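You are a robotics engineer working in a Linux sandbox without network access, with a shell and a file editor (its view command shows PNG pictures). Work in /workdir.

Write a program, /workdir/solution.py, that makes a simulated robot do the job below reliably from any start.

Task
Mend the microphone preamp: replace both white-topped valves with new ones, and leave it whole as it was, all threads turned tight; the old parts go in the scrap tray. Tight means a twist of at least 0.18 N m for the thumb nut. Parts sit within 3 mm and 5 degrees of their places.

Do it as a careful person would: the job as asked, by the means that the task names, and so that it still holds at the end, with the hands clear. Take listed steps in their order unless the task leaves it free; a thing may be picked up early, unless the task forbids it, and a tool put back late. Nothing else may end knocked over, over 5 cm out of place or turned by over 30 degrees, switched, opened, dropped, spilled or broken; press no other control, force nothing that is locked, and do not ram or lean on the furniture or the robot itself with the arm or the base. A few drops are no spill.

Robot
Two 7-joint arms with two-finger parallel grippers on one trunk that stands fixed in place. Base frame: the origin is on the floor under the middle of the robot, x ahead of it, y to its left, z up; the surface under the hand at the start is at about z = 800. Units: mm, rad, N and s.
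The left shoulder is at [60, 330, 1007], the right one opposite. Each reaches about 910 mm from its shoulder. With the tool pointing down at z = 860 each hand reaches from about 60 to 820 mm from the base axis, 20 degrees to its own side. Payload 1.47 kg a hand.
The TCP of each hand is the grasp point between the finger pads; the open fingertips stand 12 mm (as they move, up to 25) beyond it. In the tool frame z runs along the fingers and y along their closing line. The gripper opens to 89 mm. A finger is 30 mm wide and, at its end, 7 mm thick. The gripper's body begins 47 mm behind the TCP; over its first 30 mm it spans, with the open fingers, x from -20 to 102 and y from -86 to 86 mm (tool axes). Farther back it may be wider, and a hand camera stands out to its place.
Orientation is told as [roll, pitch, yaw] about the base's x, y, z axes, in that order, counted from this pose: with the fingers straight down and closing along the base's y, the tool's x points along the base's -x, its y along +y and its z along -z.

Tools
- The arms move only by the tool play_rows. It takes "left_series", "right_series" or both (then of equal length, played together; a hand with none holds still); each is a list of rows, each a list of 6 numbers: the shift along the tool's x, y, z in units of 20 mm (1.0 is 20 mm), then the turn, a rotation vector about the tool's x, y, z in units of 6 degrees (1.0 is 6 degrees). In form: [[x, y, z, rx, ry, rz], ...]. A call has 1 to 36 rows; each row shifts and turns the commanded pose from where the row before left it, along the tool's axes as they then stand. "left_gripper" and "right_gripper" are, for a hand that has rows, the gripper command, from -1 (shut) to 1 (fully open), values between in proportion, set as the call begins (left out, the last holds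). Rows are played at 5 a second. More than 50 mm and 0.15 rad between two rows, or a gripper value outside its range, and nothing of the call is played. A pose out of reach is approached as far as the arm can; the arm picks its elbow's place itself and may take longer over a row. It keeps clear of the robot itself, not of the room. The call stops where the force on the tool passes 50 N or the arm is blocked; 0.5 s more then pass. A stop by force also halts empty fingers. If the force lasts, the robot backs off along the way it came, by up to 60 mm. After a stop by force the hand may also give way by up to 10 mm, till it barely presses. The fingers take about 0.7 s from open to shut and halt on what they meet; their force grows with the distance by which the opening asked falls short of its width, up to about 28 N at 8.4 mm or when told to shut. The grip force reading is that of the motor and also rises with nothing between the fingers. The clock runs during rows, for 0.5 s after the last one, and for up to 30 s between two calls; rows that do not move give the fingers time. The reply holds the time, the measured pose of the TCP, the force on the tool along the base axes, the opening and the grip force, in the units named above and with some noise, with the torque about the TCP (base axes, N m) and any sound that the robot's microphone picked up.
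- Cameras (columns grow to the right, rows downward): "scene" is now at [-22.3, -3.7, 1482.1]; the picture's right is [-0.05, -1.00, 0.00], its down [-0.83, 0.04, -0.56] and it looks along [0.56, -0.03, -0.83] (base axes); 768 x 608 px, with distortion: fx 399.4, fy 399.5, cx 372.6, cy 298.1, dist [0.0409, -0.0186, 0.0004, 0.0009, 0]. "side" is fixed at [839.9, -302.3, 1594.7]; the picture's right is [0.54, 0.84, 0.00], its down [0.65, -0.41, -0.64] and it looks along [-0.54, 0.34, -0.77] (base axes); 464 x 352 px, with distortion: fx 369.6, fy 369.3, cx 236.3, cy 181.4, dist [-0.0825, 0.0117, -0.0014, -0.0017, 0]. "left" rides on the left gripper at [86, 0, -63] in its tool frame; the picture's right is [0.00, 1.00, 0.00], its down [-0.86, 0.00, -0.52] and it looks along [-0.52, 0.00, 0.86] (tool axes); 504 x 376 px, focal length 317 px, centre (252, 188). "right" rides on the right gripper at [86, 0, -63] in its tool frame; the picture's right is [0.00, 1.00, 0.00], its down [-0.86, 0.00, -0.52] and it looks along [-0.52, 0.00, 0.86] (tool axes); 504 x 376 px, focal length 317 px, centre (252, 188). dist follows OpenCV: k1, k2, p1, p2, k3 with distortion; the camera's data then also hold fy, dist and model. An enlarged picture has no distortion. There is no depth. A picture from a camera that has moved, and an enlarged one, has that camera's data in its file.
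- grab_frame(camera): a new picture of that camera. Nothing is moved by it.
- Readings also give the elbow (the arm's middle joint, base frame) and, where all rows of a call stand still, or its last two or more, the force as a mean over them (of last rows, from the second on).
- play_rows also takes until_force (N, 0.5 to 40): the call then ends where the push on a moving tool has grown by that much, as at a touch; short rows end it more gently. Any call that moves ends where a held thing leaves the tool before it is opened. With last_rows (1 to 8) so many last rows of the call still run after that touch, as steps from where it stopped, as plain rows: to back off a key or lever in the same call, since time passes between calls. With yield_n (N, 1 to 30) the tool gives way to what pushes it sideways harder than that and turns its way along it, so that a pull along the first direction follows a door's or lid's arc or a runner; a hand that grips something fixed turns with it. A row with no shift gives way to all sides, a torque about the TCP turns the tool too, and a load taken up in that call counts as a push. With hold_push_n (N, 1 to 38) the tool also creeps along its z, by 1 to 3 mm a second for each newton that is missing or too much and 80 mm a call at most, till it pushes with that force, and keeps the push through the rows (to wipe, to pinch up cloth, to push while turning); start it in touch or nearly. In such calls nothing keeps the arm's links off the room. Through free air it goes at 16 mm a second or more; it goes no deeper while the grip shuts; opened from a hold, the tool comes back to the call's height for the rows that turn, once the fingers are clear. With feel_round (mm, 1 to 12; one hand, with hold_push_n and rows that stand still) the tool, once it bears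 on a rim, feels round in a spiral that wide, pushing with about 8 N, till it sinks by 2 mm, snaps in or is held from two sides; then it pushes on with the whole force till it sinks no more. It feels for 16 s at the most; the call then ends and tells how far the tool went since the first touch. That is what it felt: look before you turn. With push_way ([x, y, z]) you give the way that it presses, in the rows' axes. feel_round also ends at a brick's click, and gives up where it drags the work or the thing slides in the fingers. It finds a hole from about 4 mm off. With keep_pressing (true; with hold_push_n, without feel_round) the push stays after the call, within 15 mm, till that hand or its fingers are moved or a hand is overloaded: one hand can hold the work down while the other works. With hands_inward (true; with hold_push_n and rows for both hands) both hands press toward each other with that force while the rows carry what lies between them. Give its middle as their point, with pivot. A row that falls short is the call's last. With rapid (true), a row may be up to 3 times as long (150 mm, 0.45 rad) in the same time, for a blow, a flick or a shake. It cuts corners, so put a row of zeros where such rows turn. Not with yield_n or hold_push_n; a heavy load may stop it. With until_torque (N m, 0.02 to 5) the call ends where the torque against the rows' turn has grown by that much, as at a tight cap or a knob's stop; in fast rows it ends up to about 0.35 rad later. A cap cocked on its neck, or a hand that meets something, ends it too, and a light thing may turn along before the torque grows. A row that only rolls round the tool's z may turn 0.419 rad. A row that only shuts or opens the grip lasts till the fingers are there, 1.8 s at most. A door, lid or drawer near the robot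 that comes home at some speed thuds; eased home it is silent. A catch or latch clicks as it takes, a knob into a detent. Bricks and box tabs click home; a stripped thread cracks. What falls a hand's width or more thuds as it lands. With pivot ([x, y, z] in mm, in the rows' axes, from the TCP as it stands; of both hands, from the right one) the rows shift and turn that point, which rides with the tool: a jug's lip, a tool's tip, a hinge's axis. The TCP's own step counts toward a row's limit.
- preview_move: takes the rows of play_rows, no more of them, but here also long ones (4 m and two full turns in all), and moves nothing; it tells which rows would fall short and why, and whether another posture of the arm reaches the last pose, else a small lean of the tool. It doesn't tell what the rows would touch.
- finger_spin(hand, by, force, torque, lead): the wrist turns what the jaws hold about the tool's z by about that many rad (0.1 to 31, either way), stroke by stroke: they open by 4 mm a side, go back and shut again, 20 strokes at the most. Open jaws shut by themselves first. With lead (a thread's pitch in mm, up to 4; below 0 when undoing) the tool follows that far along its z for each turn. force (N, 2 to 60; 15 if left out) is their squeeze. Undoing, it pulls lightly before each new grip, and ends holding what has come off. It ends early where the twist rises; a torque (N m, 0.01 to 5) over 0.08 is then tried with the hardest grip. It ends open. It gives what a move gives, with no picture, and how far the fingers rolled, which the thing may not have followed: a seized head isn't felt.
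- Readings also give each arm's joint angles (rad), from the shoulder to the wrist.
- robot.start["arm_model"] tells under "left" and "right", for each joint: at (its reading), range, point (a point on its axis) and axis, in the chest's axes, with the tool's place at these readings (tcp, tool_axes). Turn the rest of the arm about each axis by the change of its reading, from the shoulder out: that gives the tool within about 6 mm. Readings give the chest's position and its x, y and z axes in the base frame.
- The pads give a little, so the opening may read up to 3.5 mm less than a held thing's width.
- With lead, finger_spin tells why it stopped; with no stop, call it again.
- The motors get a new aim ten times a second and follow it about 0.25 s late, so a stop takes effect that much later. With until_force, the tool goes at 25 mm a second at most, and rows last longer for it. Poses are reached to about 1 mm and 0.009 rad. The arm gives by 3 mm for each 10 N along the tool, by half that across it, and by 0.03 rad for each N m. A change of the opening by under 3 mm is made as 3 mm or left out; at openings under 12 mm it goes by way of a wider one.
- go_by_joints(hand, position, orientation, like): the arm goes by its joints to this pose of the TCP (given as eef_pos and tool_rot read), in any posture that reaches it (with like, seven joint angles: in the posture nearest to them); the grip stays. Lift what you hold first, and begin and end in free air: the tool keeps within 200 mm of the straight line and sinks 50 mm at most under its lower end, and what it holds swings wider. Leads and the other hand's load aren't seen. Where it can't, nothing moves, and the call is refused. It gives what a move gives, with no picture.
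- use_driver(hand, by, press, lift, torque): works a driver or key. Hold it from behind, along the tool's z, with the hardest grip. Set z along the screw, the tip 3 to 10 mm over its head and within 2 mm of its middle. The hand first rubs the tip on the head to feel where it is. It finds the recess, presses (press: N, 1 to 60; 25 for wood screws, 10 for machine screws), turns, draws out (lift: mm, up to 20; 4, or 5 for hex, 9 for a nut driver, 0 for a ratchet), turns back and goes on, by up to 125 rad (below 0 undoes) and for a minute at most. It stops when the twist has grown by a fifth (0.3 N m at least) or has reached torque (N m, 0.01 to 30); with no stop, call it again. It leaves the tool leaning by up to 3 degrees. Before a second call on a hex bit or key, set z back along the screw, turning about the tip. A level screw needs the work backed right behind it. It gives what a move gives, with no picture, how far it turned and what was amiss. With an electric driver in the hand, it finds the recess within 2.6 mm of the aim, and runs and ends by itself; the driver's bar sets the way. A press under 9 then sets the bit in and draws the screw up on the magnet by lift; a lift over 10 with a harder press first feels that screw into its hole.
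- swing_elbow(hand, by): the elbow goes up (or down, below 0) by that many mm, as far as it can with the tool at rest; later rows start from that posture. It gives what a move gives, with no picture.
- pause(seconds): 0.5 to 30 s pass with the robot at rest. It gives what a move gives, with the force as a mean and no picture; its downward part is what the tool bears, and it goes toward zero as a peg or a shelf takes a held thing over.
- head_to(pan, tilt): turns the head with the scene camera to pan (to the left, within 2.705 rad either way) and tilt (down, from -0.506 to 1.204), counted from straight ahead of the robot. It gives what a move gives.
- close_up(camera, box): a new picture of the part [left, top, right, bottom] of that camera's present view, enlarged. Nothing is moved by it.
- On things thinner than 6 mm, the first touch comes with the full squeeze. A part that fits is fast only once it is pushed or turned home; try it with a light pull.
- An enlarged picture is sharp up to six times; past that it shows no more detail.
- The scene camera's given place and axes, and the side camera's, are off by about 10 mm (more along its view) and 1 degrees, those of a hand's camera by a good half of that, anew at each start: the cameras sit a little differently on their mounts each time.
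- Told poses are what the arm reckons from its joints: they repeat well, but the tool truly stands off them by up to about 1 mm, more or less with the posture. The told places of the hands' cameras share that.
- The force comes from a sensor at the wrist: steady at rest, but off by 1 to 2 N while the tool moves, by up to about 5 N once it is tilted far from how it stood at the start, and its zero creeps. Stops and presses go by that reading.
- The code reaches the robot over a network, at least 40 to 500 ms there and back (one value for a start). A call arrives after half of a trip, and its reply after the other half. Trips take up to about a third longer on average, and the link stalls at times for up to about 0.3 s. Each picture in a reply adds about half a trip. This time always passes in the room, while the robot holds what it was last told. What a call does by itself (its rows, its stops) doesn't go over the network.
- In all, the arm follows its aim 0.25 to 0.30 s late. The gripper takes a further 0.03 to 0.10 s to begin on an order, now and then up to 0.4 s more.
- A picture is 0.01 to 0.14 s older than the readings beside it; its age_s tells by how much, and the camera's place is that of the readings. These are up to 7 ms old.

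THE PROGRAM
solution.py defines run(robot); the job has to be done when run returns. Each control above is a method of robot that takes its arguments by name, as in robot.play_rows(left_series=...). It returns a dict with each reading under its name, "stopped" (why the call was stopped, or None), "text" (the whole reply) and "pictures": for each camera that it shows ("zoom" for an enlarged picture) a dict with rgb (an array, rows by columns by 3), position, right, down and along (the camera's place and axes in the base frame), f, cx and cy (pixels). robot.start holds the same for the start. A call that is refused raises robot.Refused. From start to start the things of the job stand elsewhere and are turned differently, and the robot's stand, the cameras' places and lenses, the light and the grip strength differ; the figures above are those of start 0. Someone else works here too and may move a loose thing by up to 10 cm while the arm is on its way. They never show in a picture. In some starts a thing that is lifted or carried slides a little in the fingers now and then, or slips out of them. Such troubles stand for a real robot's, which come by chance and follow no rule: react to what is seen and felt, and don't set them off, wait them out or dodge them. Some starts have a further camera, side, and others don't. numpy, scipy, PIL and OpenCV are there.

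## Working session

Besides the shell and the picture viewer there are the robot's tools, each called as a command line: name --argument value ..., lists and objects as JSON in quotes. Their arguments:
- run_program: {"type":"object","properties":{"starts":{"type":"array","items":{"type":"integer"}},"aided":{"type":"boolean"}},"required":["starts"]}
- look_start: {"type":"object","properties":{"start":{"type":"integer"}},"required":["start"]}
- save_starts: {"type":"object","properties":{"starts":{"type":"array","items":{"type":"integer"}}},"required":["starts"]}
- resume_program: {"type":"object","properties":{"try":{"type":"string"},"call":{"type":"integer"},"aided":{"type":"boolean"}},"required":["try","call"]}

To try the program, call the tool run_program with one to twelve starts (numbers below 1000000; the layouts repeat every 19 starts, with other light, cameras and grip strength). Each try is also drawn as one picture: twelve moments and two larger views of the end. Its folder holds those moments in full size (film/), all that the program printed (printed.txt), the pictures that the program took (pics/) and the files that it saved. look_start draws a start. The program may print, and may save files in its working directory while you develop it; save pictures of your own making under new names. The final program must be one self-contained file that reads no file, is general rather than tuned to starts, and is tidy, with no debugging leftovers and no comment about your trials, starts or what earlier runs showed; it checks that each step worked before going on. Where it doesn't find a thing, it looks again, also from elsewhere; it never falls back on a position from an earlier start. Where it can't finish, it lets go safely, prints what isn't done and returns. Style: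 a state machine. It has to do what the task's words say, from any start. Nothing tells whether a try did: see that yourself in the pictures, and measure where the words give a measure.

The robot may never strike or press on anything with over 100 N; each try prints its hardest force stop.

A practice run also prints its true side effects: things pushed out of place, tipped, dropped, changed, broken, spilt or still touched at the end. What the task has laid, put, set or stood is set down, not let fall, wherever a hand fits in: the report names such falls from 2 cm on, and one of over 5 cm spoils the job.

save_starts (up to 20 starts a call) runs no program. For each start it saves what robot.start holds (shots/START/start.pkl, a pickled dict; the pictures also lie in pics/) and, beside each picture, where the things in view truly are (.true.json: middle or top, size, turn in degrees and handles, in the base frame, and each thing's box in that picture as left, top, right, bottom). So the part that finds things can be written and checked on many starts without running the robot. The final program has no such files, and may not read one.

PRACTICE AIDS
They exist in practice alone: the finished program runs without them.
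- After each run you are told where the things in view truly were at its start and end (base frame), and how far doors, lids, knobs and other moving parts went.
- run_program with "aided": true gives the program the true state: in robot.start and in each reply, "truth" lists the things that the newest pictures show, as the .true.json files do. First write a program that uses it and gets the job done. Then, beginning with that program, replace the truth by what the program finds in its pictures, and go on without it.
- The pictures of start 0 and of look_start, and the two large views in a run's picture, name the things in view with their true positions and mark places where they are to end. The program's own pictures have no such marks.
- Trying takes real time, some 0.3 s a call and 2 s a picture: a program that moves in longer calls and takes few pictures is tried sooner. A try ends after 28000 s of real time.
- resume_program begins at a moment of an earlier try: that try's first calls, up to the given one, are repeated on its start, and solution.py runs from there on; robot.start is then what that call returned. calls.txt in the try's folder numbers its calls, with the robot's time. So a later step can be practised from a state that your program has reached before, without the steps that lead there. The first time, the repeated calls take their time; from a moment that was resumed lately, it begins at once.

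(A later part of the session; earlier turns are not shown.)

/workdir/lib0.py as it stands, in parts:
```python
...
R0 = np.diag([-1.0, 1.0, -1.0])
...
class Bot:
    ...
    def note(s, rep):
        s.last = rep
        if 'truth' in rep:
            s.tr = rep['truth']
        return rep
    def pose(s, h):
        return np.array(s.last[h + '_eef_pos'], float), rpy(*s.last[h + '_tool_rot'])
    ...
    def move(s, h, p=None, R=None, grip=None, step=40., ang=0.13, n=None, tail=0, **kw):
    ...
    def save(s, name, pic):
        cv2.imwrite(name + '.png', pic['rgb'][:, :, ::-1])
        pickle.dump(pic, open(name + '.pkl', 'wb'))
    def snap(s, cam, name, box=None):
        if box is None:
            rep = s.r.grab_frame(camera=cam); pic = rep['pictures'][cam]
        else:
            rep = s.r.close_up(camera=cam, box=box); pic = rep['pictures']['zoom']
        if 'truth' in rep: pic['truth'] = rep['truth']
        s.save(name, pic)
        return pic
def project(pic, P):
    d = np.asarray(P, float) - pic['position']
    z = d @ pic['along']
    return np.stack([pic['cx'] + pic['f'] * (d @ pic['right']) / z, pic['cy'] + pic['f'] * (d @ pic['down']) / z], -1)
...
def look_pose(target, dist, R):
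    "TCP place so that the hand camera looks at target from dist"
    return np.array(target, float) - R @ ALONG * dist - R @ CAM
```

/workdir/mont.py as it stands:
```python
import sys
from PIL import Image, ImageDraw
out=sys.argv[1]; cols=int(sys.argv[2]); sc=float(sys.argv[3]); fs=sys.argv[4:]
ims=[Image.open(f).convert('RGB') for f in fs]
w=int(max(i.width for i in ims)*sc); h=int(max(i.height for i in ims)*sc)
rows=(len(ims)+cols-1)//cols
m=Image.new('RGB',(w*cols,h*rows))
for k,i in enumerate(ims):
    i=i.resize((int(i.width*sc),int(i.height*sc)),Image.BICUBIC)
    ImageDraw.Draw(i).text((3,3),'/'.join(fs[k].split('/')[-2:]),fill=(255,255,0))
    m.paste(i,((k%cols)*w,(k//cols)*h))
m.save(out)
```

```bash
cd /workdir; grep -v -E "^(chest|head|\{'stop|left_elbow|left_joint)" runs/004_start0/printed.txt | cut -c1-200 | head -70;  cd runs/004_start0; python3 ../../mont.py ../../v/a.png 4 1 g0.png g1.png top.png topz.png topz2.png side.png sidez.png v0.png v1.png sock.png sockz.png
```

```text
left t=278.2 want [ 560.   80. 1000.] err [ 0.6 -0.3  0.4] rerr [-0.    0.11  0.11] F [0.1, -0.3, -0.5] T [0.05, -0.01, 0.0] w 26.4 28.0 None []
left t=279.8 want [560.  80. 835.] err [-0.4 -0.1 -0.5] rerr [ 0.11 -0.11 -0.23] F [-0.2, -0.2, 0.2] T [0.04, -0.05, 0.02] w 26.4 28.2 None []
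left t=282.9 want [560.  80. 815.] err [ 0.2 -0.1 10.8] rerr [ 0.11 -0.11 -0.23] F [0.3, -0.2, 0.4] T [0.03, -0.01, 0.01] w 26.4 27.7 stopped in row 13 (left hand): the force on the tool changed by as
left t=284.5 want [560.2  79.9 825.8] err [0.1 0.  0.1] rerr [0. 0. 0.] F [0.0, -0.3, 0.1] T [0.04, -0.02, 0.01] w 44.0 0.0 None []
left t=286.1 want [ 560.   80. 1000.] err [-0.7  1.6 -0.7] rerr [-0.29  0.11  0.29] F [0.1, -0.3, 0.0] T [0.05, -0.01, 0.0] w 44.0 0.1 None []
left t=288.3 want [ 400.  250. 1100.] err [-0.1 -0.2  0.7] rerr [-0.    0.11  0.17] F [-0.1, -0.4, 0.4] T [0.06, -0.04, 0.0] w 44.0 0.0 None []
right t=290.7 want [ 387.  -44. 1050.] err [-0.6 -0.1  0. ] rerr [-0.17  0.11 -0.11] F [0.2, -0.3, 0.6] T [0.02, 0.04, -0.01] w 75.9 0.1 None []
right t=292.1 want [387. -44. 928.] err [0.7 0.6 0.2] rerr [-0.11  0.    0.  ] F [0.3, 0.4, -0.3] T [-0.07, 0.03, 0.0] w 75.9 0.1 None []
right t=294.4 want [387.7 -43.4 928.2] err [-0.2  0.1 -0.2] rerr [ 0.   -0.11 -0.  ] F [0.0, -0.1, 1.9] T [-0.04, 0.39, 0.05] w 50.8 27.6 None []
right t=296.4 want [387. -44. 960.] err [-0.4 -0.2  0.8] rerr [-0.11  0.    0.  ] F [0.0, 0.0, -1.7] T [-0.02, -0.01, -0.01] w 50.8 28.3 None []
right t=298.8 want [ 387.  -44. 1050.] err [-0.1 -0.5 -0.5] rerr [0.4 0.  0. ] F [0.2, 0.3, -2.0] T [-0.06, 0.03, -0.01] w 50.8 27.6 None []
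time: 300.4
left_eef_pos: [400.3, 249.1, 1100.5]
left_tool_rot: [0.002, 0.004, 0.003]
left_force: [0.0, -0.2, 0.3]
left_mean force: [-0.06, -0.22, 0.18]
left_wrist_torque: [0.04, -0.03, 0.0]
left_gripper_width: 44.0
left_grasp_force: 0.1
right_eef_pos: [387.0, -44.5, 1049.2]
right_tool_rot: [0.007, 0.0, 0.0]
right_force: [0.0, 0.4, -1.8]
right_mean force: [0.09, 0.33, -1.73]
right_wrist_torque: [-0.07, 0.0, -0.01]
right_gripper_width: 50.8
right_grasp_force: 27.5
right_joint angles: [1.218, -0.178, -0.459, 1.977, -0.077, 1.319, -2.358]
right_elbow: [79.9, -343.8, 1304.0]
     microphone preamp [387.0, -68.0, 869.0] -180.0 0 [800.0, 938.0]
     valve guard [386.0, -44.0, 1011.0] -180.0 1 [973.0, 1049.0]
right t=302.6 want [ 387. -300. 1100.] err [ 0.4 -1.  -0.1] rerr [ 0.23 -0.06  0.  ] F [0.2, 0.3, -2.1] T [-0.05, 0.03, -0.01] w 50.8 28.2 None []
left t=305.1 want [ 389.73  -44.   1037.8 ] err [ 0.17 -1.   -0.1 ] rerr [ 0.17 -0.1  -0.04] F [0.0, -0.3, 0.3] T [0.06, -0.03, -0.01] w 44.0 0.0 None []
left t=309.8 want [ 373.66   31.63 1004.45] err [-0.46  0.77  0.55] rerr [-0.15 -0.14 -0.06] F [-0.1, -0.6, 0.1] T [0.1, -0.01, 0.02] w 44.0 0.1 None []
left t=311.2 want [ 456.  -44. 1000.] err [ 0.8 -0.1  0.9] rerr [-0.13  0.09 -0.21] F [-0.2, -0.1, 0.5] T [0.01, -0.05, 0.0] w 40.0 0.1 None []
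left t=312.4 want [456. -44. 910.] err [ 0.   0.3 -1.8] rerr [0.17 0.03 0.19] F [1.9, 0.3, 1.3] T [0.13, -0.05, -0.01] w 39.6 0.1 None []
left t=314.5 want [456.  -43.7 908.2] err [-0.6 -0.3  0.8] rerr [-0.13 -0.26 -0.  ] F [1.0, -1.1, 0.5] T [0.05, -0.06, 0.0] w 21.6 27.4 None []
left t=315.9 want [455.4 -44.  911. ] err [ 0.2  0.  -1.9] rerr [ 0.08 -0.1   0.19] F [0.4, -0.9, -4.8] T [0.04, 0.0, 0.01] w 21.1 27.6 None []
     microphone preamp [387.0, -68.0, 869.0] -180.0 0 [800.0, 938.0]
     white-topped valve [455.0, -44.0, 884.0] -180.0 1 [854.0, 915.0]
     white-topped valve [360.0, -44.0, 884.0] -180.0 0 [854.0, 914.0]
left t=317.3 want [455.6 -44.  911.1] err [ 0.5  0.1 -0.5] rerr [ 0.14  0.55 -0.33] F [-0.2, -0.3, -7.1] T [0.03, 0.02, 0.01] w 21.1 27.9 None []
     microphone preamp [387.0, -68.0, 869.0] -180.0 0 [800.0, 938.0]
     white-topped valve [455.0, -44.0, 886.0] 179.0 1 [855.0, 916.0]
     white-topped valve [360.0, -44.0, 884.0] -180.0 0 [854.0, 914.0]
left t=319.5 want [456.1 -43.9 912.6] err [-0.1  0.   2.7] rerr [-0.27 -0.46  0.19] F [0.3, -0.1, 3.1] T [0.05, 0.0, 0.0] w 21.1 28.0 None []
     microphone preamp [387.0, -68.0, 869.0] -180.0 0 [800.0, 938.0]
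     white-topped valve [456.0, -44.0, 890.0] 180.0 1 [860.0, 921.0]
     white-topped valve [360.0, -44.0, 884.0] -180.0 0 [854.0, 914.0]
left t=320.9 want [456.  -43.9 917.3] err [-0.2  0.3 -1.2] rerr [-0.18  0.03  0.19] F [0.5, -0.5, 1.3] T [0.07, 0.02, 0.01] w 21.1 27.9 None []
     microphone preamp [387.0, -68.0, 869.0] -180.0 0 [800.0, 938.0]
     white-topped valve [455.0, -44.0, 891.0] 180.0 1 [861.0, 921.0]
     white-topped valve [360.0, -44.0, 884.0] -180.0 0 [854.0, 914.0]
left t=322.3 want [455.8 -43.6 918.1] err [ 0.1 -0.4 -0.2] rerr [ 0.28  0.05 -0.27] F [0.3, -0.5, -0.1] T [0.09, 0.02, 0.0] w 21.1 27.5 None []
     microphone preamp [387.0, -68.0, 869.0] -180.0 0 [800.0, 938.0]
     white-topped valve [455.0, -44.0, 893.0] 179.0 1 [863.0, 923.0]
     white-topped valve [360.0, -44.0, 884.0] -180.0 0 [854.0, 914.0]
left t=324.5 want [455.9 -44.  919.9] err [-0.2  0.3  1. ] rerr [-0.19  0.08  0.19] F [0.1, -0.3, -0.1] T [0.07, 0.0, 0.0] w 21.1 28.2 None []
     microphone preamp [387.0, -68.0, 869.0] -180.0 0 [800.0, 938.0]
     white-topped valve [455.0, -44.0, 896.0] 180.0 1 [866.0, 926.0]
     white-topped valve [360.0, -44.0, 884.0] -180.0 0 [854.0, 914.0]
left t=325.9 want [455.7 -43.7 922.9] err [ 0.2 -0.4 -0.1] rerr [ 0.4   0.07 -0.27] F [0.2, -0.4, -0.1] T [0.08, 0.01, 0.01] w 21.1 27.6 None []
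     microphone preamp [387.0, -68.0, 869.0] -180.0 0 [800.0, 938.0]
     white-topped valve [455.0, -44.0, 898.0] 179.0 1 [868.0, 928.0]
     white-topped valve [360.0, -44.0, 884.0] -180.0 0 [854.0, 914.0]
left t=327.3 want [455.9 -44.1 924.8] err [-0.2  0.1  0.3] rerr [-0.12  0.04  0.19] F [0.2, -0.3, -0.1] T [0.05, 0.01, 0.01] w 21.1 28.2 None []
     microphone preamp [387.0, -68.0, 869.0] -180.0 0 [800.0, 938.0]
     white-topped valve [455.0, -44.0, 900.0] 180.0 1 [870.0, 930.0]
     white-topped valve [360.0, -44.0, 884.0] -180.0 0 [854.0, 914.0]
left t=328.7 want [455.7 -44.  927.1] err [0.  0.2 0. ] rerr [-0.12  0.04  0.19] F [0.2, -0.3, 0.0] T [0.06, 0.02, 0.0] w 21.1 27.6 None []
     microphone preamp [387.0, -68.0, 869.0] -180.0 0 [800.0, 938.0]
```

View /workdir/v/a.png

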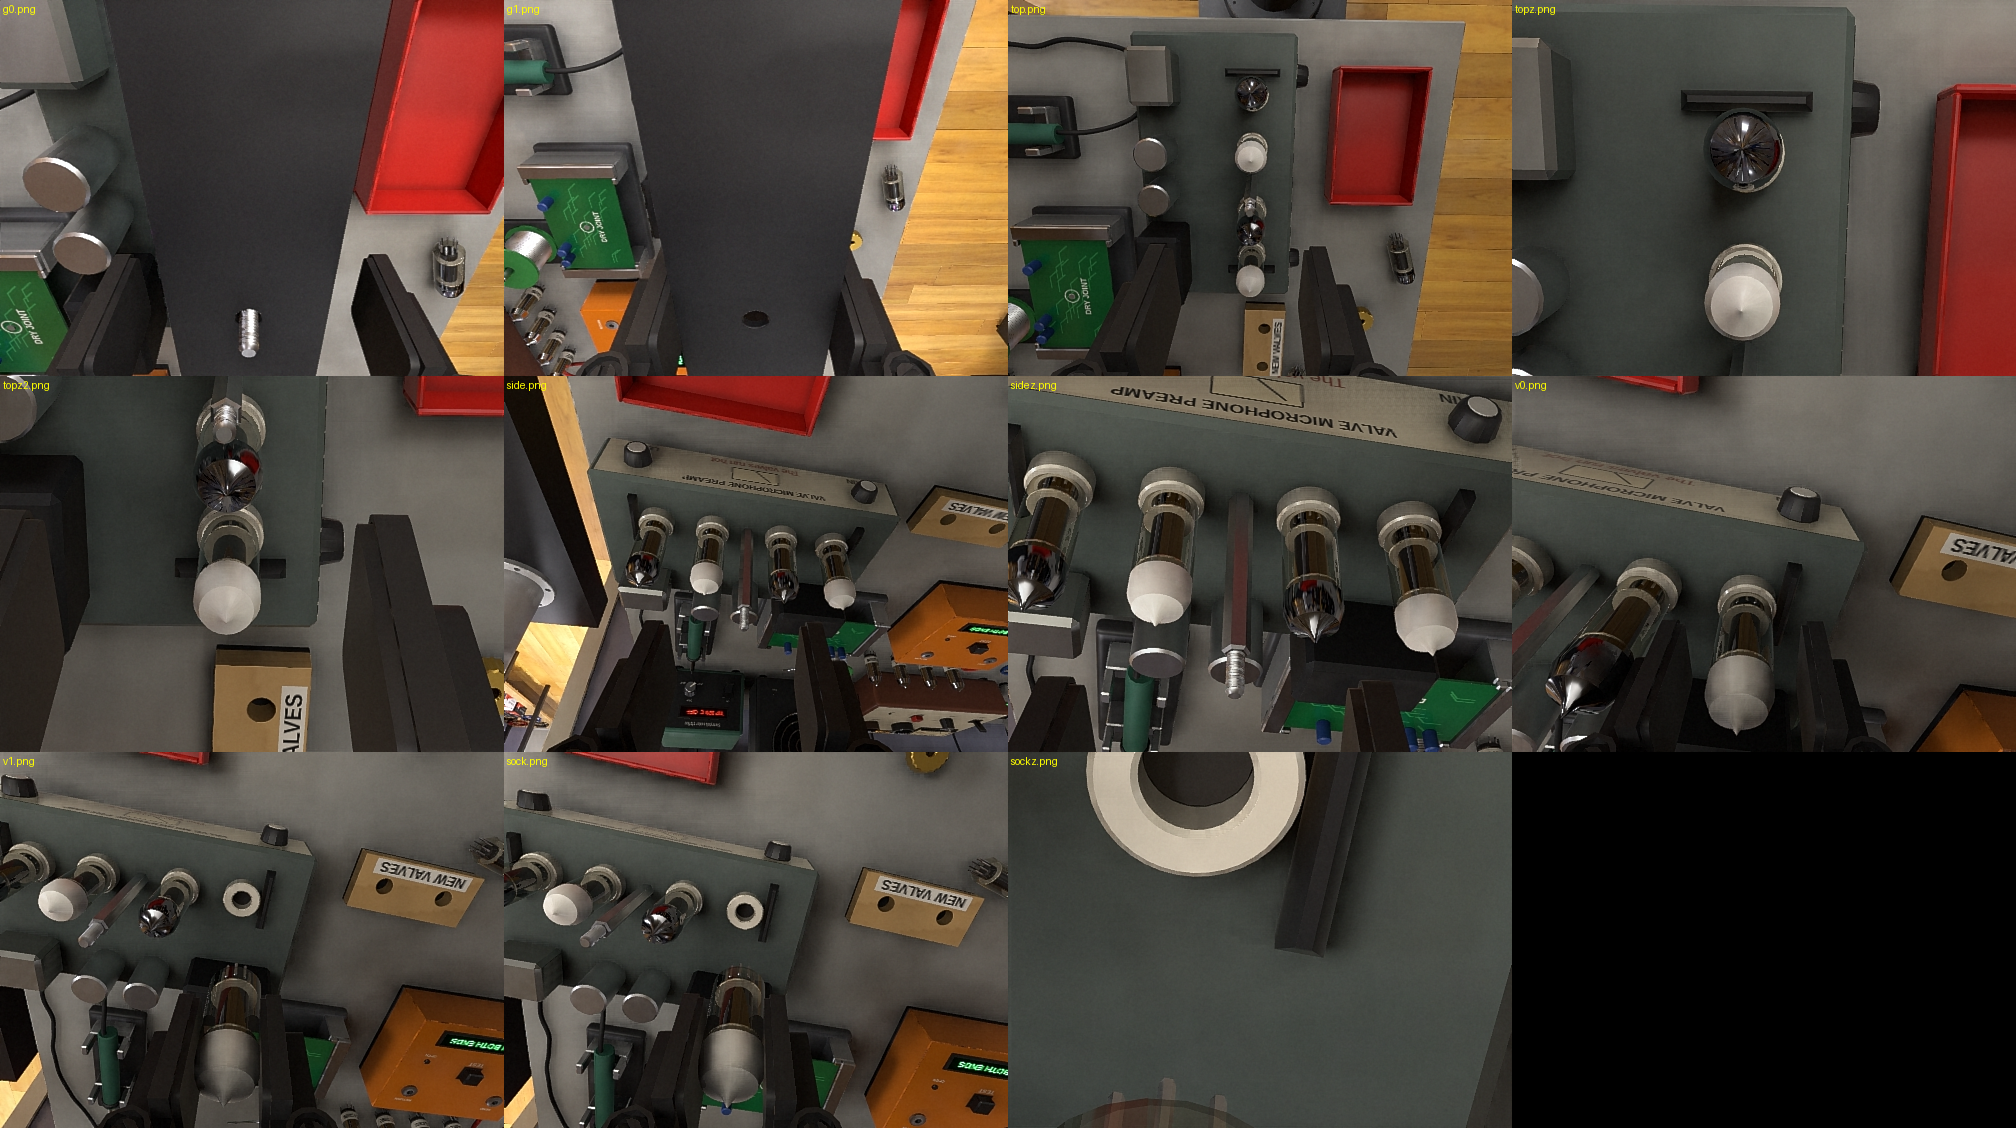

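```bash
cd /workdir; cat > ortho.py <<'E'
import pickle,cv2,numpy as np
from PIL import Image
def proj(pic,P):
    d=P-pic['position']; z=d@pic['along']; x=d@pic['right']/z; y=d@pic['down']/z
    if 'dist' in pic:
        k1,k2,p1,p2,k3=pic['dist']; r2=x*x+y*y; g=1+k1*r2+k2*r2*r2+k3*r2**3
        x,y=x*g+2*p1*x*y+p2*(r2+2*x*x),y*g+p1*(r2+2*y*y)+2*p2*x*y
    return pic['cx']+pic['f']*x,pic['cy']+pic.get('fy',pic['f'])*y
X,Y=np.meshgrid(np.arange(900,150,-1.5),np.arange(300,-400,-1.5),indexing='ij')
P=np.stack([X,Y,np.full_like(X,800)],-1)
ims=[]
for s in range(19):
    d=pickle.load(open(f'shots/{s}/start.pkl','rb')); pic=d['pictures']['scene']
    u,v=proj(pic,P); im=cv2.remap(pic['rgb'],u.astype('f4'),v.astype('f4'),cv2.INTER_CUBIC)
    for sy in (330,-330):
        cv2.circle(im,(int((300-sy)/1.5),int((900-60)/1.5)),int(705/1.5),(0,255,255),1)
    cv2.putText(im,str(s),(5,25),0,0.9,(255,255,255),2)
    ims.append(im)
ims.append(ims[0]*0)
for k in range(2):
    a=ims[k*10:k*10+10]
    Image.fromarray(np.vstack([np.hstack(a[:5]),np.hstack(a[5:])])).save(f'v/o{k}.png')
E
python3 ortho.py
```

```text
(no output)
```

View /workdir/v/o0.png

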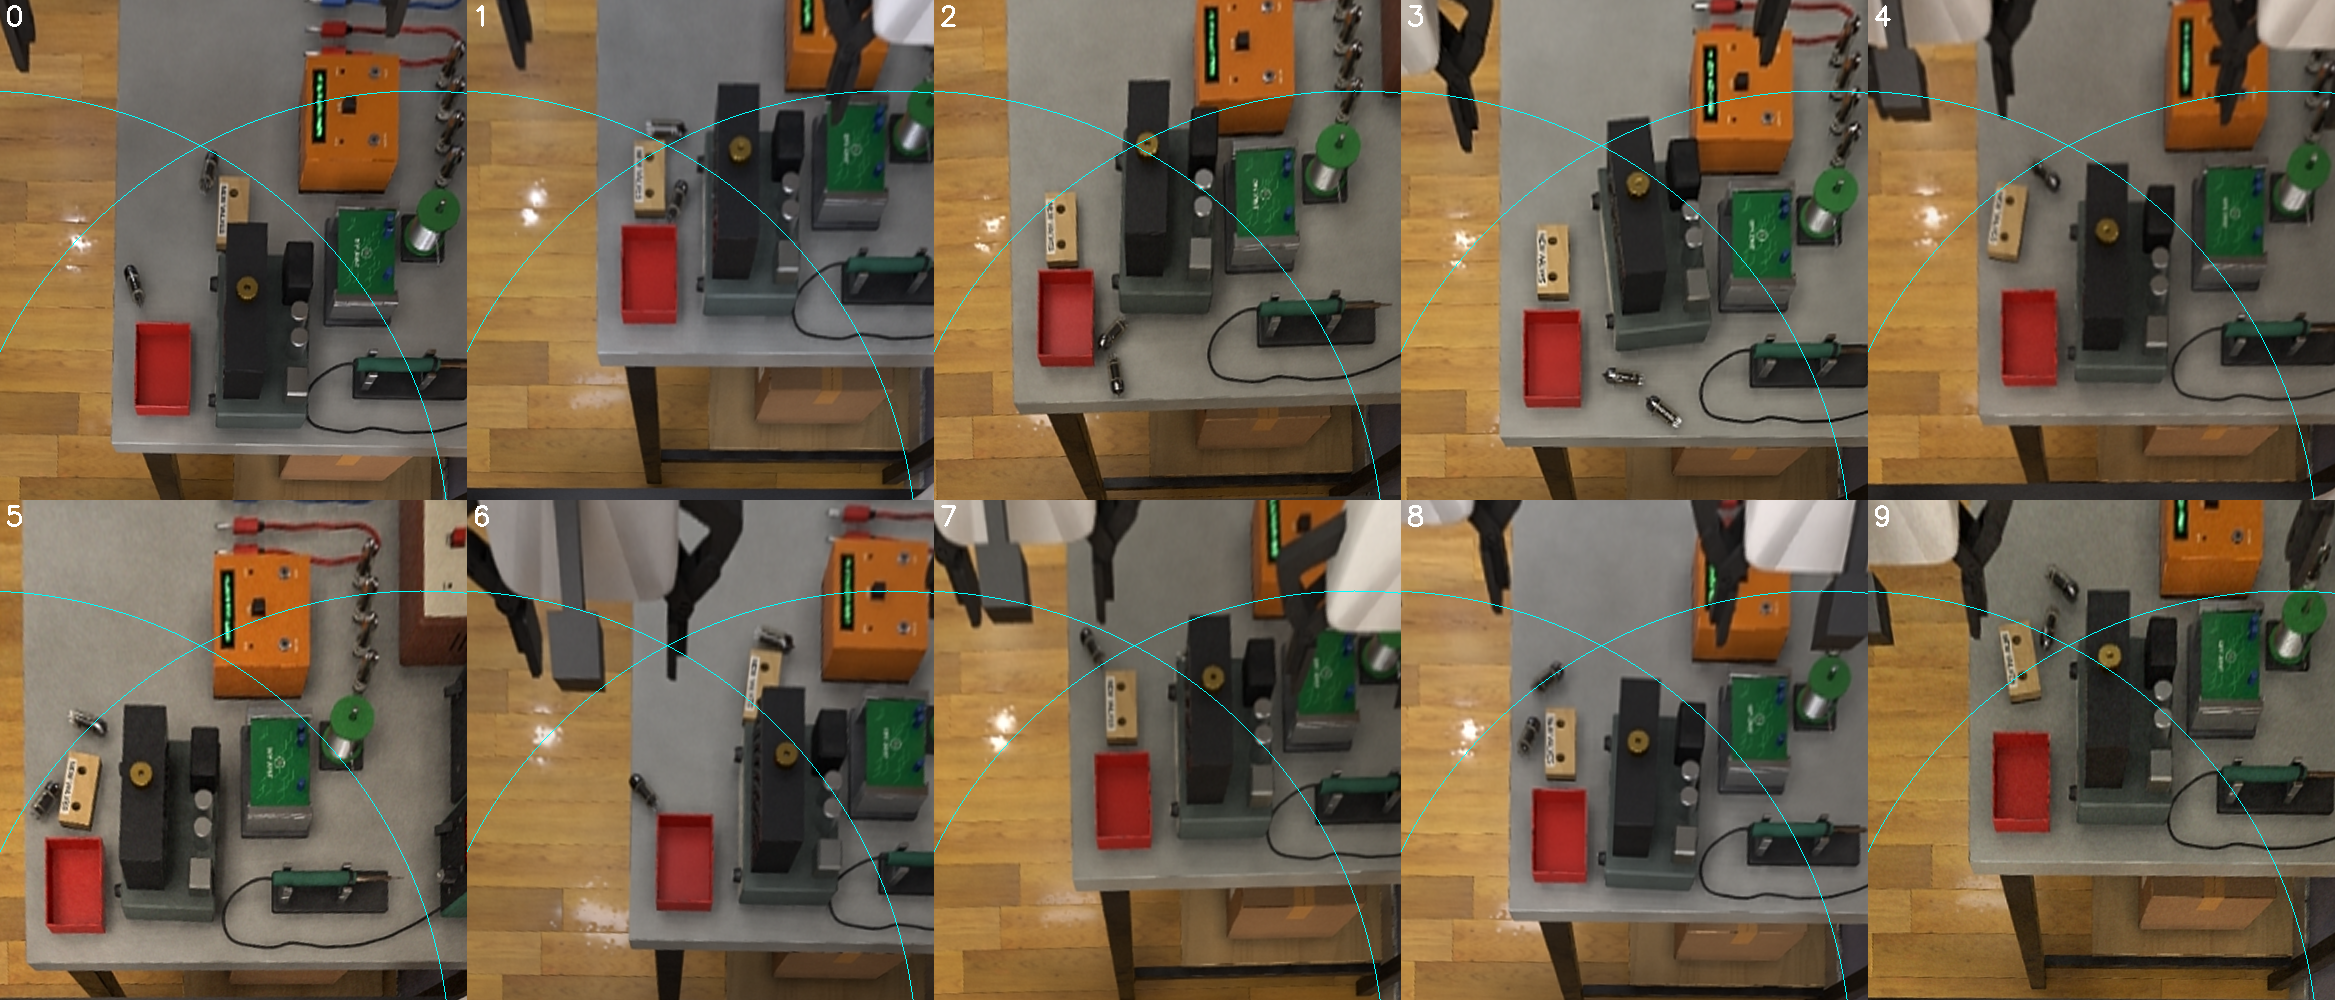

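View /workdir/v/o1.png

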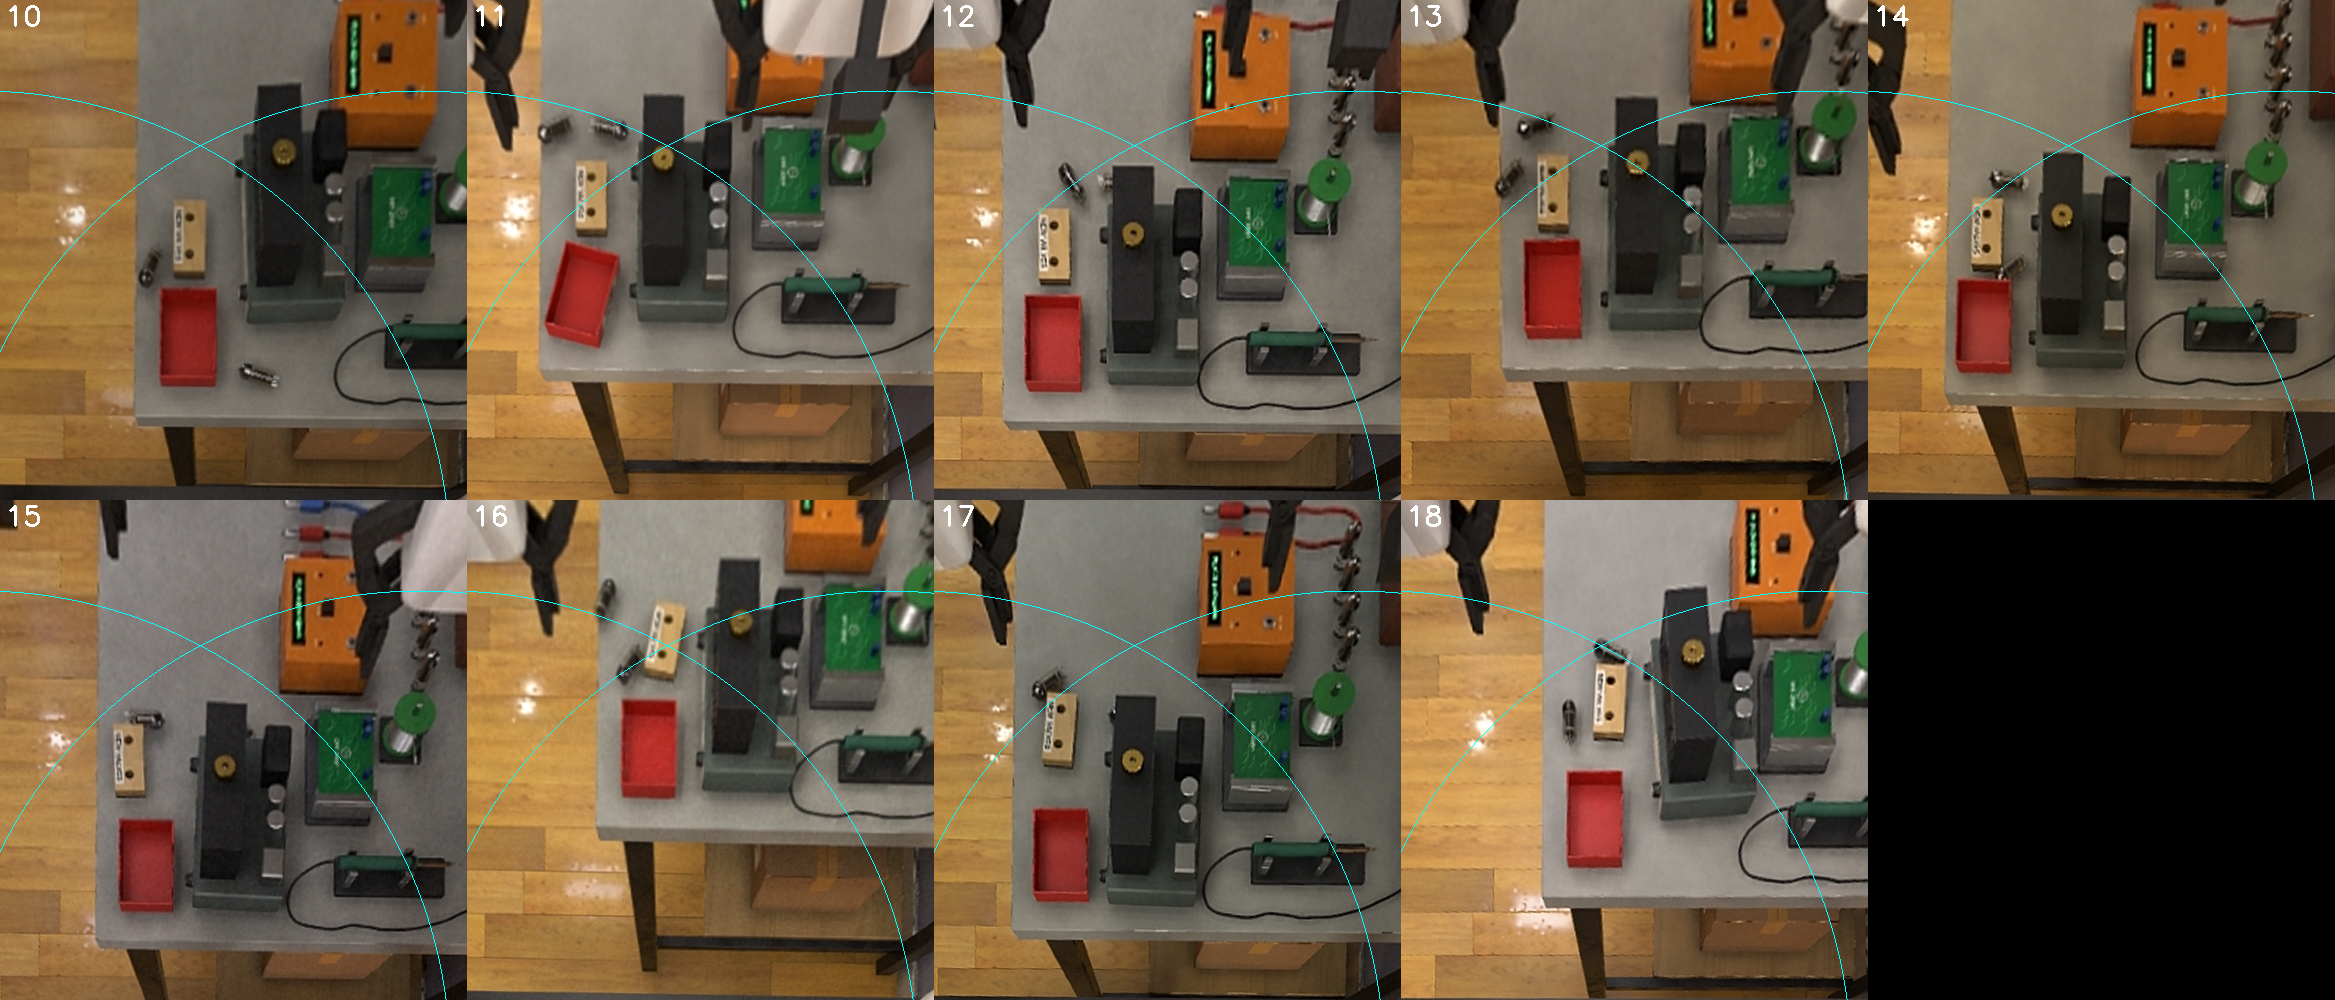

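```bash
cd /workdir; cat > lib1.py <<'E'
def ori(yaw, tx=0.0, ty=0.0):
    "tool turned by yaw about the vertical, then leaned so that it points toward (tx, ty) by that many rad"
    return Rot.from_rotvec([ty, -tx, 0]).as_matrix() @ Rot.from_euler('z', yaw).as_matrix() @ R0
def unori(R, h):
    z = R[:, 2]; s = np.hypot(z[0], z[1]); t = np.arctan2(s, -z[2])
    tx, ty = (z[:2] / s * t) if s > 1e-9 else (0., 0.)
    M = Rot.from_rotvec([ty, -tx, 0]).as_matrix().T @ R @ R0
    yaw = np.arctan2(M[1, 0], M[0, 0]); mid = (130 if h == 'left' else -130) * D
    return np.array([(yaw - mid + np.pi) % (2 * np.pi) - np.pi + mid, tx, ty])
def go(b, h, p, R, grip=None, step=40., **kw):
    p0, Ra = b.pose(h); p = np.array(p, float)
    a0, a1 = unori(Ra, h), unori(R, h)
    n = int(max(1, np.ceil(np.linalg.norm(p - p0) / step), np.ceil((abs(a1[0] - a0[0]) + np.linalg.norm(a1[1:] - a0[1:])) / 0.14)))
    rows = []; Rp = Ra
    for i in range(1, n + 1):
        Rn = ori(*(a0 + (a1 - a0) * i / n))
        rows.append([float(v) for v in list(Rp.T @ (p - p0) / n / 20) + list(Rot.from_matrix(Rp.T @ Rn).as_rotvec() / (6 * D))]); Rp = Rn
    while rows:
        a = {h + '_series': rows[:36]}; rows = rows[36:]
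        if grip is not None: a[h + '_gripper'] = grip
        rep = b.note(b.r.play_rows(**a, **kw))
        if rep['stopped']: break
    q, Rq = b.pose(h)
    print(f"{h} t={rep['time']} want", p, 'err', q - p, 'rerr', Rot.from_matrix(Rq @ R.T).as_rotvec() / D, 'F', rep[h + '_force'], 'w', rep[h + '_gripper_width'], 'q', rep[h + '_joint angles'], 'el', rep[h + '_elbow'], rep['stopped'], extra(rep))
    return rep
def extra(rep):
    return ' | '.join(l for l in rep['text'].split('\n') if not l.startswith(('chest', 'head', 'left_', 'right_', 'time', 'stopped')))
def tr(rep, *names):
    for t in rep.get('truth', []):
        if any(n in t['name'] for n in names): print('    ', t['name'], t.get('centre'), t.get('yaw'), t.get('tilt'), t.get('foot_top_z'))
def G(w): return float(np.clip(w / 44.45 - 1, -1, 1))
def frame(z, x):
    z = np.array(z, float) / np.linalg.norm(z); x = np.array(x, float); x = x - z * (x @ z); x /= np.linalg.norm(x)
    return np.stack([x, np.cross(z, x), z], 1)
E
cat > ex4.py <<'E'
def run(robot):
    b = Bot(robot)
    L, Rr = 'left', 'right'
    c = np.array([485., 115, 811]); a = np.array([np.cos(18 * D), np.sin(18 * D), 0])
    R = ori(198 * D, 31 * D * np.cos(18 * D), 31 * D * np.sin(18 * D))
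    go(b, L, [480, 172, 1100], ori(150 * D))
    go(b, L, look_pose(c, 200, R), R)
    b.snap(L, 'vtop'); b.snap(L, 'vtopz', [252 - 84, 188 - 63, 252 + 84, 188 + 63])
    R = frame([0, 0, -1], a)
    g = c - 22 * a; g[2] = 828
    go(b, L, g + [0, 0, 60], R, grip=G(32))
    go(b, L, g, R, step=15)
    b.snap(L, 'pick0')
    b.move(L, grip=-1, tail=3)
    b.snap(L, 'pick1')
    go(b, L, g + [0, 0, 180], R, step=25)
    b.snap(L, 'pick2')
    # valve in the left tool frame: pins tip at x=-8, z=+17
    s = np.sqrt(.5)
    up = np.array([0, -s, s]); Hp = np.array([420., 20, 1010])
    R1 = frame([0, -s, -s], up)
    p1 = Hp - R1 @ np.array([-8, 0, 17.])
    go(b, L, p1, R1)
    R2 = frame(-up, [0, -s, -s])
    go(b, Rr, Hp + up * 150, R2, grip=G(40))
    b.snap(Rr, 'h0r'); b.snap(L, 'h0l'); b.snap('scene', 'h0s')
    pv = robot.preview_move(right_series=[[0, 0, 96 / 20, 0, 0, 0]]); print(pv['text'])
    go(b, Rr, Hp + up * 90, R2, step=15)
    b.snap(Rr, 'h1r'); b.snap(L, 'h1l')
    go(b, Rr, Hp + up * 54, R2, step=5)
    b.snap(Rr, 'h2r'); b.snap(L, 'h2l'); pic = b.snap('scene', 'h2s')
    u, v = project(pic, Hp + up * 30)
    b.snap('scene', 'h2sz', [u - 128, v - 130, u + 128, v + 70])
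    rep = b.move(Rr, grip=-1, tail=3); print(rep['text'])
    b.move(L, grip=G(36), tail=3)
    go(b, L, p1 - R1[:, 2] * 80, R1, step=15)
    b.snap(Rr, 'h3r'); pic = b.snap(L, 'h3l')
    tr(pic, 'valve')
    # the right hand, seen by the left camera
    go(b, L, [420, 250, 1100], R1)
    P = np.array([450., -30, 1050])
    for nm, yaw in (('a', -180), ('b', -90)):
        go(b, Rr, P, ori(yaw * D))
        R3 = frame([0, -np.cos(31 * D), -np.sin(31 * D)], [0, 0, -1]) if 0 else frame([0, -np.cos(31 * D), -np.sin(31 * D)], [0, -1, 0])
        R3 = frame([0, -0.8557, 0.0], [0, 0, 1]) if 0 else frame([0.5175, -0.8557, 0], [1, 0, 0])
        go(b, L, look_pose(P + [0, 0, 40], 300, R3), R3)
        b.snap(L, 'hand' + nm); b.snap(L, 'handz' + nm, [252 - 126, 188 - 94, 252 + 126, 188 + 94])
E
cat lib0.py lib1.py ex4.py > solution.py
```

```text
(no output)
```

run_program --starts '[0]' --aided true

```text
start 0: the program ran to its end; ended at 54 s after 40 calls; force stops 0; side effects: preamp valve0 is still touched; picture: runs/005_start0/film.png
truly, at the start (base frame, mm): microphone preamp middle [387.0, -68.0, 869.0], turned -180.0 degrees; valve guard middle [387.0, -44.0, 889.0], turned -180.0 degrees; silver-topped valve middle [485.0, 115.0, 811.0], turned 18.0 degrees; silver-topped valve middle [414.0, -44.0, 884.0], turned -180.0 degrees; silver-topped valve middle [657.0, 7.0, 811.0], turned -14.0 degrees; silver-topped valve middle [318.0, -44.0, 884.0], turned -180.0 degrees; thumb nut middle [387.0, -44.0, 934.0], turned -180.0 degrees; white-topped valve middle [456.0, -44.0, 884.0], turned -180.0 degrees; white-topped valve middle [360.0, -44.0, 884.0], turned -180.0 degrees; scrap tray top [355.0, 70.0, 803.0], turned 180.0 degrees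; soldering iron middle [352.0, -302.0, 841.0], turned -90.0 degrees; scrap tray middle [355.0, 70.0, 815.0], turned 180.0 degrees; circuit board middle [510.0, -220.0, 850.0], turned 180.0 degrees; soldering iron cord middle [297.0, -270.0, 809.0]; soldering iron rest middle [350.0, -300.0, 825.0], turned -90.0 degrees; circuit board holder middle [510.0, -220.0, 823.0], turned 180.0 degrees
truly, at the end (base frame, mm): microphone preamp middle [387.0, -68.0, 869.0], turned -180.0 degrees; valve guard middle [387.0, -44.0, 889.0], turned -180.0 degrees; silver-topped valve middle [450.0, -29.0, 1028.0], turned -90.0 degrees; silver-topped valve middle [414.0, -44.0, 884.0], turned -180.0 degrees; silver-topped valve middle [657.0, 7.0, 811.0], turned -14.0 degrees; silver-topped valve middle [318.0, -44.0, 884.0], turned -180.0 degrees; thumb nut middle [387.0, -44.0, 934.0], turned -180.0 degrees; white-topped valve middle [456.0, -44.0, 884.0], turned -180.0 degrees; white-topped valve middle [360.0, -44.0, 884.0], turned -180.0 degrees; scrap tray top [355.0, 70.0, 803.0], turned 180.0 degrees; scrap tray middle [355.0, 70.0, 815.0], turned 180.0 degrees; valve holder middle [595.0, -30.0, 808.0], turned 178.0 degrees; circuit board middle [510.0, -220.0, 850.0], turned 180.0 degrees; circuit board holder middle [510.0, -220.0, 823.0], turned 180.0 degrees; soldering iron middle [352.0, -302.0, 841.0], turned -90.0 degrees; lead tester test button middle [710.0, -190.0, 856.0], slid to -0.0 (shut 0.0, open 3.0)
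truly, parts that move: lead tester test button slides from 0 (shut) to 3 (open) mm: -0 at the start, -0 to -0 on the way, -0 at the end
 [420.8, -18.5, 1048.0]
right_tool_rot: [0.002, -0.785, 1.566]
right_force: [-0.7, -0.2, 0.5]
right_mean force: [0.18, -0.32, 0.73]
right_wrist_torque: [0.0, 0.22, 0.16]
right_gripper_width: 21.6
right_grasp_force: 27.3
right_joint angles: [0.436, -0.264, 0.016, 2.283, 0.908, 0.946, 1.536]
right_elbow: [37.0, -339.9, 1304.0]
right joints allow a turn about the tool's z of: [1.571, -4.712]
chest position: [-0.1, -0.0, 1007.0]
chest axes: [[1.0, 0.0, 0.0], [0.0, 1.0, 0.0], [0.0, 0.0, 1.0]]
head pan, tilt: [-0.047, 0.974]
left t=36.6 want [ 421.    26.2 1028. ] err [-0.9  0.1 -0.3] rerr [0. 0. 0.] F [0.2, -0.2, -0.4] T [-0.01, 0.02, -0.02] w 36.1 0.0 None []
left t=38.4 want [ 420.     82.93 1084.25] err [0.8  0.17 0.25] rerr [-0.09  0.   -0.22] F [0.2, -0.6, -0.4] w 36.1 q [0.85, -0.422, -0.49, 2.285, 0.637, 1.016, -1.491] el [27.2, 405.1, 1293.0] None left joints allow a turn about the tool's z of: [2.793, -4.712]
     valve guard [387.0, -44.0, 889.0] -180.0 0 [852.0, 927.0]
     silver-topped valve [421.0, -3.0, 1032.0] 90.0 45 [1003.0, 1061.0]
     silver-topped valve [657.0, 7.0, 811.0] -14.0 90 [800.0, 822.0]
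     valve holder [595.0, -30.0, 808.0] 178.0 0 [800.0, 816.0]
left t=40.4 want [ 420.  250. 1100.] err [-0.4  0.  -0.1] rerr [ 0.19 -0.2   0.04] F [0.2, -0.5, -0.5] w 36.1 q [0.682, -0.536, -0.726, 2.211, 0.447, 1.346, -1.648] el [-7.9, 430.0, 1279.0] None left joints allow a turn about the tool's z of: [2.618, -4.887]
right t=44.4 want [ 450.  -30. 1050.] err [0.2 0.4 0. ] rerr [ 0.    0.11 -0.09] F [0.2, 0.2, -0.3] w 21.6 q [0.503, 0.045, 0.157, 1.749, -0.007, 1.349, 0.663] el [113.1, -291.0, 1297.1] None right joints allow a turn about the tool's z of: [2.269, -3.665]
left t=49.6 want [ 409.01  171.59 1090.  ] err [0.29 0.41 0.8 ] rerr [-0.44 -0.07 -0.19] F [0.3, -0.9, -0.7] w 36.1 q [0.567, -0.869, -0.546, 2.871, 1.681, 0.761, -0.714] el [-90.1, 458.0, 1229.8] None left joints allow a turn about the tool's z of: [2.269, -3.665]
right t=52.8 want [ 450.  -30. 1050.] err [ 0.1 -0.6  0.3] rerr [ 0.   -0.11  0.22] F [0.1, 0.1, -0.2] w 21.6 q [0.466, 0.04, 0.194, 1.756, -0.009, 1.344, -0.913] el [112.0, -292.2, 1298.0] None right joints allow a turn about the tool's z of: [3.84, -2.094]
left t=53.6 want [ 409.01  171.59 1090.  ] err [ 0.29 -0.69 -0.2 ] rerr [0.24 0.35 0.32] F [0.3, -0.7, -0.7] w 36.1 q [0.564, -0.874, -0.525, 2.875, 1.688, 0.74, -0.705] el [-91.0, 457.0, 1229.9] None left joints allow a turn about the tool's z of: [2.269, -3.665]
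```

```bash
cd /workdir; cut -c1-330 runs/005_start0/printed.txt | grep -v -E "^(chest|head)"; cd runs/005_start0; python3 ../../mont.py ../../v/a.png 4 1 vtopz.png pick0.png pick1.png h0r.png h0l.png h1r.png h1l.png h2r.png h2l.png h3r.png h3l.png handa.png handza.png handb.png handzb.png; python3 ../../mont.py ../../v/b.png 2 1 h2s.png h2sz.png
```

```text
left t=4.4 want [ 480.  172. 1100.] err [ 0.2 -0.2  0.3] rerr [ 0.16  0.04 -0.11] F [-0.6, 0.3, -0.3] w 88.9 q [0.728, -0.099, -0.344, 1.763, -0.035, 1.475, -0.136] el [86.9, 330.0, 1303.0] None left joints allow a turn about the tool's z of: [2.967, -3.142]
left t=7.0 want [446.3  102.42 912.71] err [-0.3  -0.52 -0.01] rerr [-0.15  0.14 -0.03] F [0.7, -0.2, -0.6] w 88.9 q [0.677, -0.147, -0.003, 2.475, -0.784, 0.649, 1.587] el [67.0, 324.1, 1305.0] None left joints allow a turn about the tool's z of: [4.712, -1.396]
left t=8.7 want [464.08 108.2  888.  ] err [ 0.52 -0.3   0.  ] rerr [-0.2   0.06 -0.03] F [0.1, 0.1, -0.3] w 31.9 q [0.648, 0.072, -0.148, 2.197, 0.017, 0.873, 0.803] el [123.2, 292.0, 1294.8] None left joints allow a turn about the tool's z of: [3.84, -2.269]
left t=10.3 want [464.08 108.2  828.  ] err [-0.48 -0.    0.2 ] rerr [-0.11 -0.04 -0.03] F [0.0, -0.2, 0.1] w 31.9 q [0.639, 0.18, -0.136, 2.26, 0.04, 0.703, 0.787] el [147.0, 273.9, 1286.0] None left joints allow a turn about the tool's z of: [4.014, -2.269]
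left t=12.0 want [463.6 108.2 828.2] err [0.  0.1 0.2] rerr [0. 0. 0.] F [-0.1, -0.2, 0.2] T [0.02, -0.01, 0.01] w 21.6 28.0 None []
left t=14.3 want [ 464.08  108.2  1008.  ] err [-0.18 -0.3  -1.1 ] rerr [ 0.33 -0.07  0.14] F [0.3, -0.3, -0.7] w 21.6 q [0.628, -0.052, -0.12, 1.984, -0.014, 1.21, 0.829] el [93.0, 313.9, 1301.9] None left joints allow a turn about the tool's z of: [3.84, -2.094]
left t=19.2 want [ 420.     26.36 1027.68] err [ 0.6  -0.16  0.32] rerr [-0.09  0.08 -0.07] F [0.7, -0.7, -0.3] w 21.6 q [0.918, -0.286, -0.433, 2.34, 0.808, 0.831, -1.585] el [55.0, 373.0, 1302.0] None left joints allow a turn about the tool's z of: [2.793, -4.712]
right t=28.5 want [ 420.    -86.07 1116.07] err [ 0.3  -0.23 -0.87] rerr [-0.02  0.16  0.06] F [1.1, -0.3, 0.7] w 40.0 q [0.363, -0.375, -0.099, 2.196, 0.78, 1.199, 1.588] el [7.0, -356.1, 1299.2] None right joints allow a turn about the tool's z of: [1.571, -5.934]
every row is in reach
right t=30.3 want [ 420.    -43.64 1073.64] err [-0.4   0.54  0.36] rerr [-0.02 -0.    0.13] F [1.6, -0.1, 0.4] w 40.0 q [0.408, -0.318, -0.026, 2.26, 0.853, 1.042, 1.559] el [21.9, -348.1, 1302.1] None right joints allow a turn about the tool's z of: [1.571, -5.934]
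right t=32.7 want [ 420.    -18.18 1048.18] err [ 1.1   0.08 -0.68] rerr [-0.02 -0.    0.13] F [1.4, -0.3, 0.5] w 40.0 q [0.438, -0.258, 0.014, 2.281, 0.906, 0.948, 1.531] el [37.9, -339.9, 1303.9] None right joints allow a turn about the tool's z of: [1.571, -4.712]
right t=35.0 want [ 421.1  -18.1 1047.5] err [-0.3 -0.4  0.5] rerr [ 0.    0.08 -0.32] F [-0.7, -0.2, 0.5] T [0.0, 0.22, 0.16] w 21.6 27.3 None []
time: 35.0
left_eef_pos: [421.0, 26.2, 1028.0]
left_tool_rot: [0.002, 0.787, 1.576]
left_force: [2.6, -0.5, -0.9]
left_mean force: [1.65, -0.37, -0.84]
left_wrist_torque: [0.03, 0.04, 0.08]
left_gripper_width: 21.6
left_grasp_force: 27.8
left_joint angles: [0.918, -0.286, -0.431, 2.342, 0.808, 0.827, -1.581]
left_elbow: [55.0, 373.0, 1302.0]
right_eef_pos: [420.8, -18.5, 1048.0]
right_tool_rot: [0.002, -0.785, 1.566]
right_force: [-0.7, -0.2, 0.5]
right_mean force: [0.18, -0.32, 0.73]
right_wrist_torque: [0.0, 0.22, 0.16]
right_gripper_width: 21.6
right_grasp_force: 27.3
right_joint angles: [0.436, -0.264, 0.016, 2.283, 0.908, 0.946, 1.536]
right_elbow: [37.0, -339.9, 1304.0]
right joints allow a turn about the tool's z of: [1.571, -4.712]
left t=36.6 want [ 421.    26.2 1028. ] err [-0.9  0.1 -0.3] rerr [0. 0. 0.] F [0.2, -0.2, -0.4] T [-0.01, 0.02, -0.02] w 36.1 0.0 None []
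left t=38.4 want [ 420.     82.93 1084.25] err [0.8  0.17 0.25] rerr [-0.09  0.   -0.22] F [0.2, -0.6, -0.4] w 36.1 q [0.85, -0.422, -0.49, 2.285, 0.637, 1.016, -1.491] el [27.2, 405.1, 1293.0] None left joints allow a turn about the tool's z of: [2.793, -4.712]
     valve guard [387.0, -44.0, 889.0] -180.0 0 [852.0, 927.0]
     silver-topped valve [421.0, -3.0, 1032.0] 90.0 45 [1003.0, 1061.0]
     silver-topped valve [657.0, 7.0, 811.0] -14.0 90 [800.0, 822.0]
     valve holder [595.0, -30.0, 808.0] 178.0 0 [800.0, 816.0]
left t=40.4 want [ 420.  250. 1100.] err [-0.4  0.  -0.1] rerr [ 0.19 -0.2   0.04] F [0.2, -0.5, -0.5] w 36.1 q [0.682, -0.536, -0.726, 2.211, 0.447, 1.346, -1.648] el [-7.9, 430.0, 1279.0] None left joints allow a turn about the tool's z of: [2.618, -4.887]
right t=44.4 want [ 450.  -30. 1050.] err [0.2 0.4 0. ] rerr [ 0.    0.11 -0.09] F [0.2, 0.2, -0.3] w 21.6 q [0.503, 0.045, 0.157, 1.749, -0.007, 1.349, 0.663] el [113.1, -291.0, 1297.1] None right joints allow a turn about the tool's z of: [2.269, -3.665]
left t=49.6 want [ 409.01  171.59 1090.  ] err [0.29 0.41 0.8 ] rerr [-0.44 -0.07 -0.19] F [0.3, -0.9, -0.7] w 36.1 q [0.567, -0.869, -0.546, 2.871, 1.681, 0.761, -0.714] el [-90.1, 458.0, 1229.8] None left joints allow a turn about the tool's z of: [2.269, -3.665]
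right t=52.8 want [ 450.  -30. 1050.] err [ 0.1 -0.6  0.3] rerr [ 0.   -0.11  0.22] F [0.1, 0.1, -0.2] w 21.6 q [0.466, 0.04, 0.194, 1.756, -0.009, 1.344, -0.913] el [112.0, -292.2, 1298.0] None right joints allow a turn about the tool's z of: [3.84, -2.094]
left t=53.6 want [ 409.01  171.59 1090.  ] err [ 0.29 -0.69 -0.2 ] rerr [0.24 0.35 0.32] F [0.3, -0.7, -0.7] w 36.1 q [0.564, -0.874, -0.525, 2.875, 1.688, 0.74, -0.705] el [-91.0, 457.0, 1229.9] None left joints allow a turn about the tool's z of: [2.269, -3.665]
```

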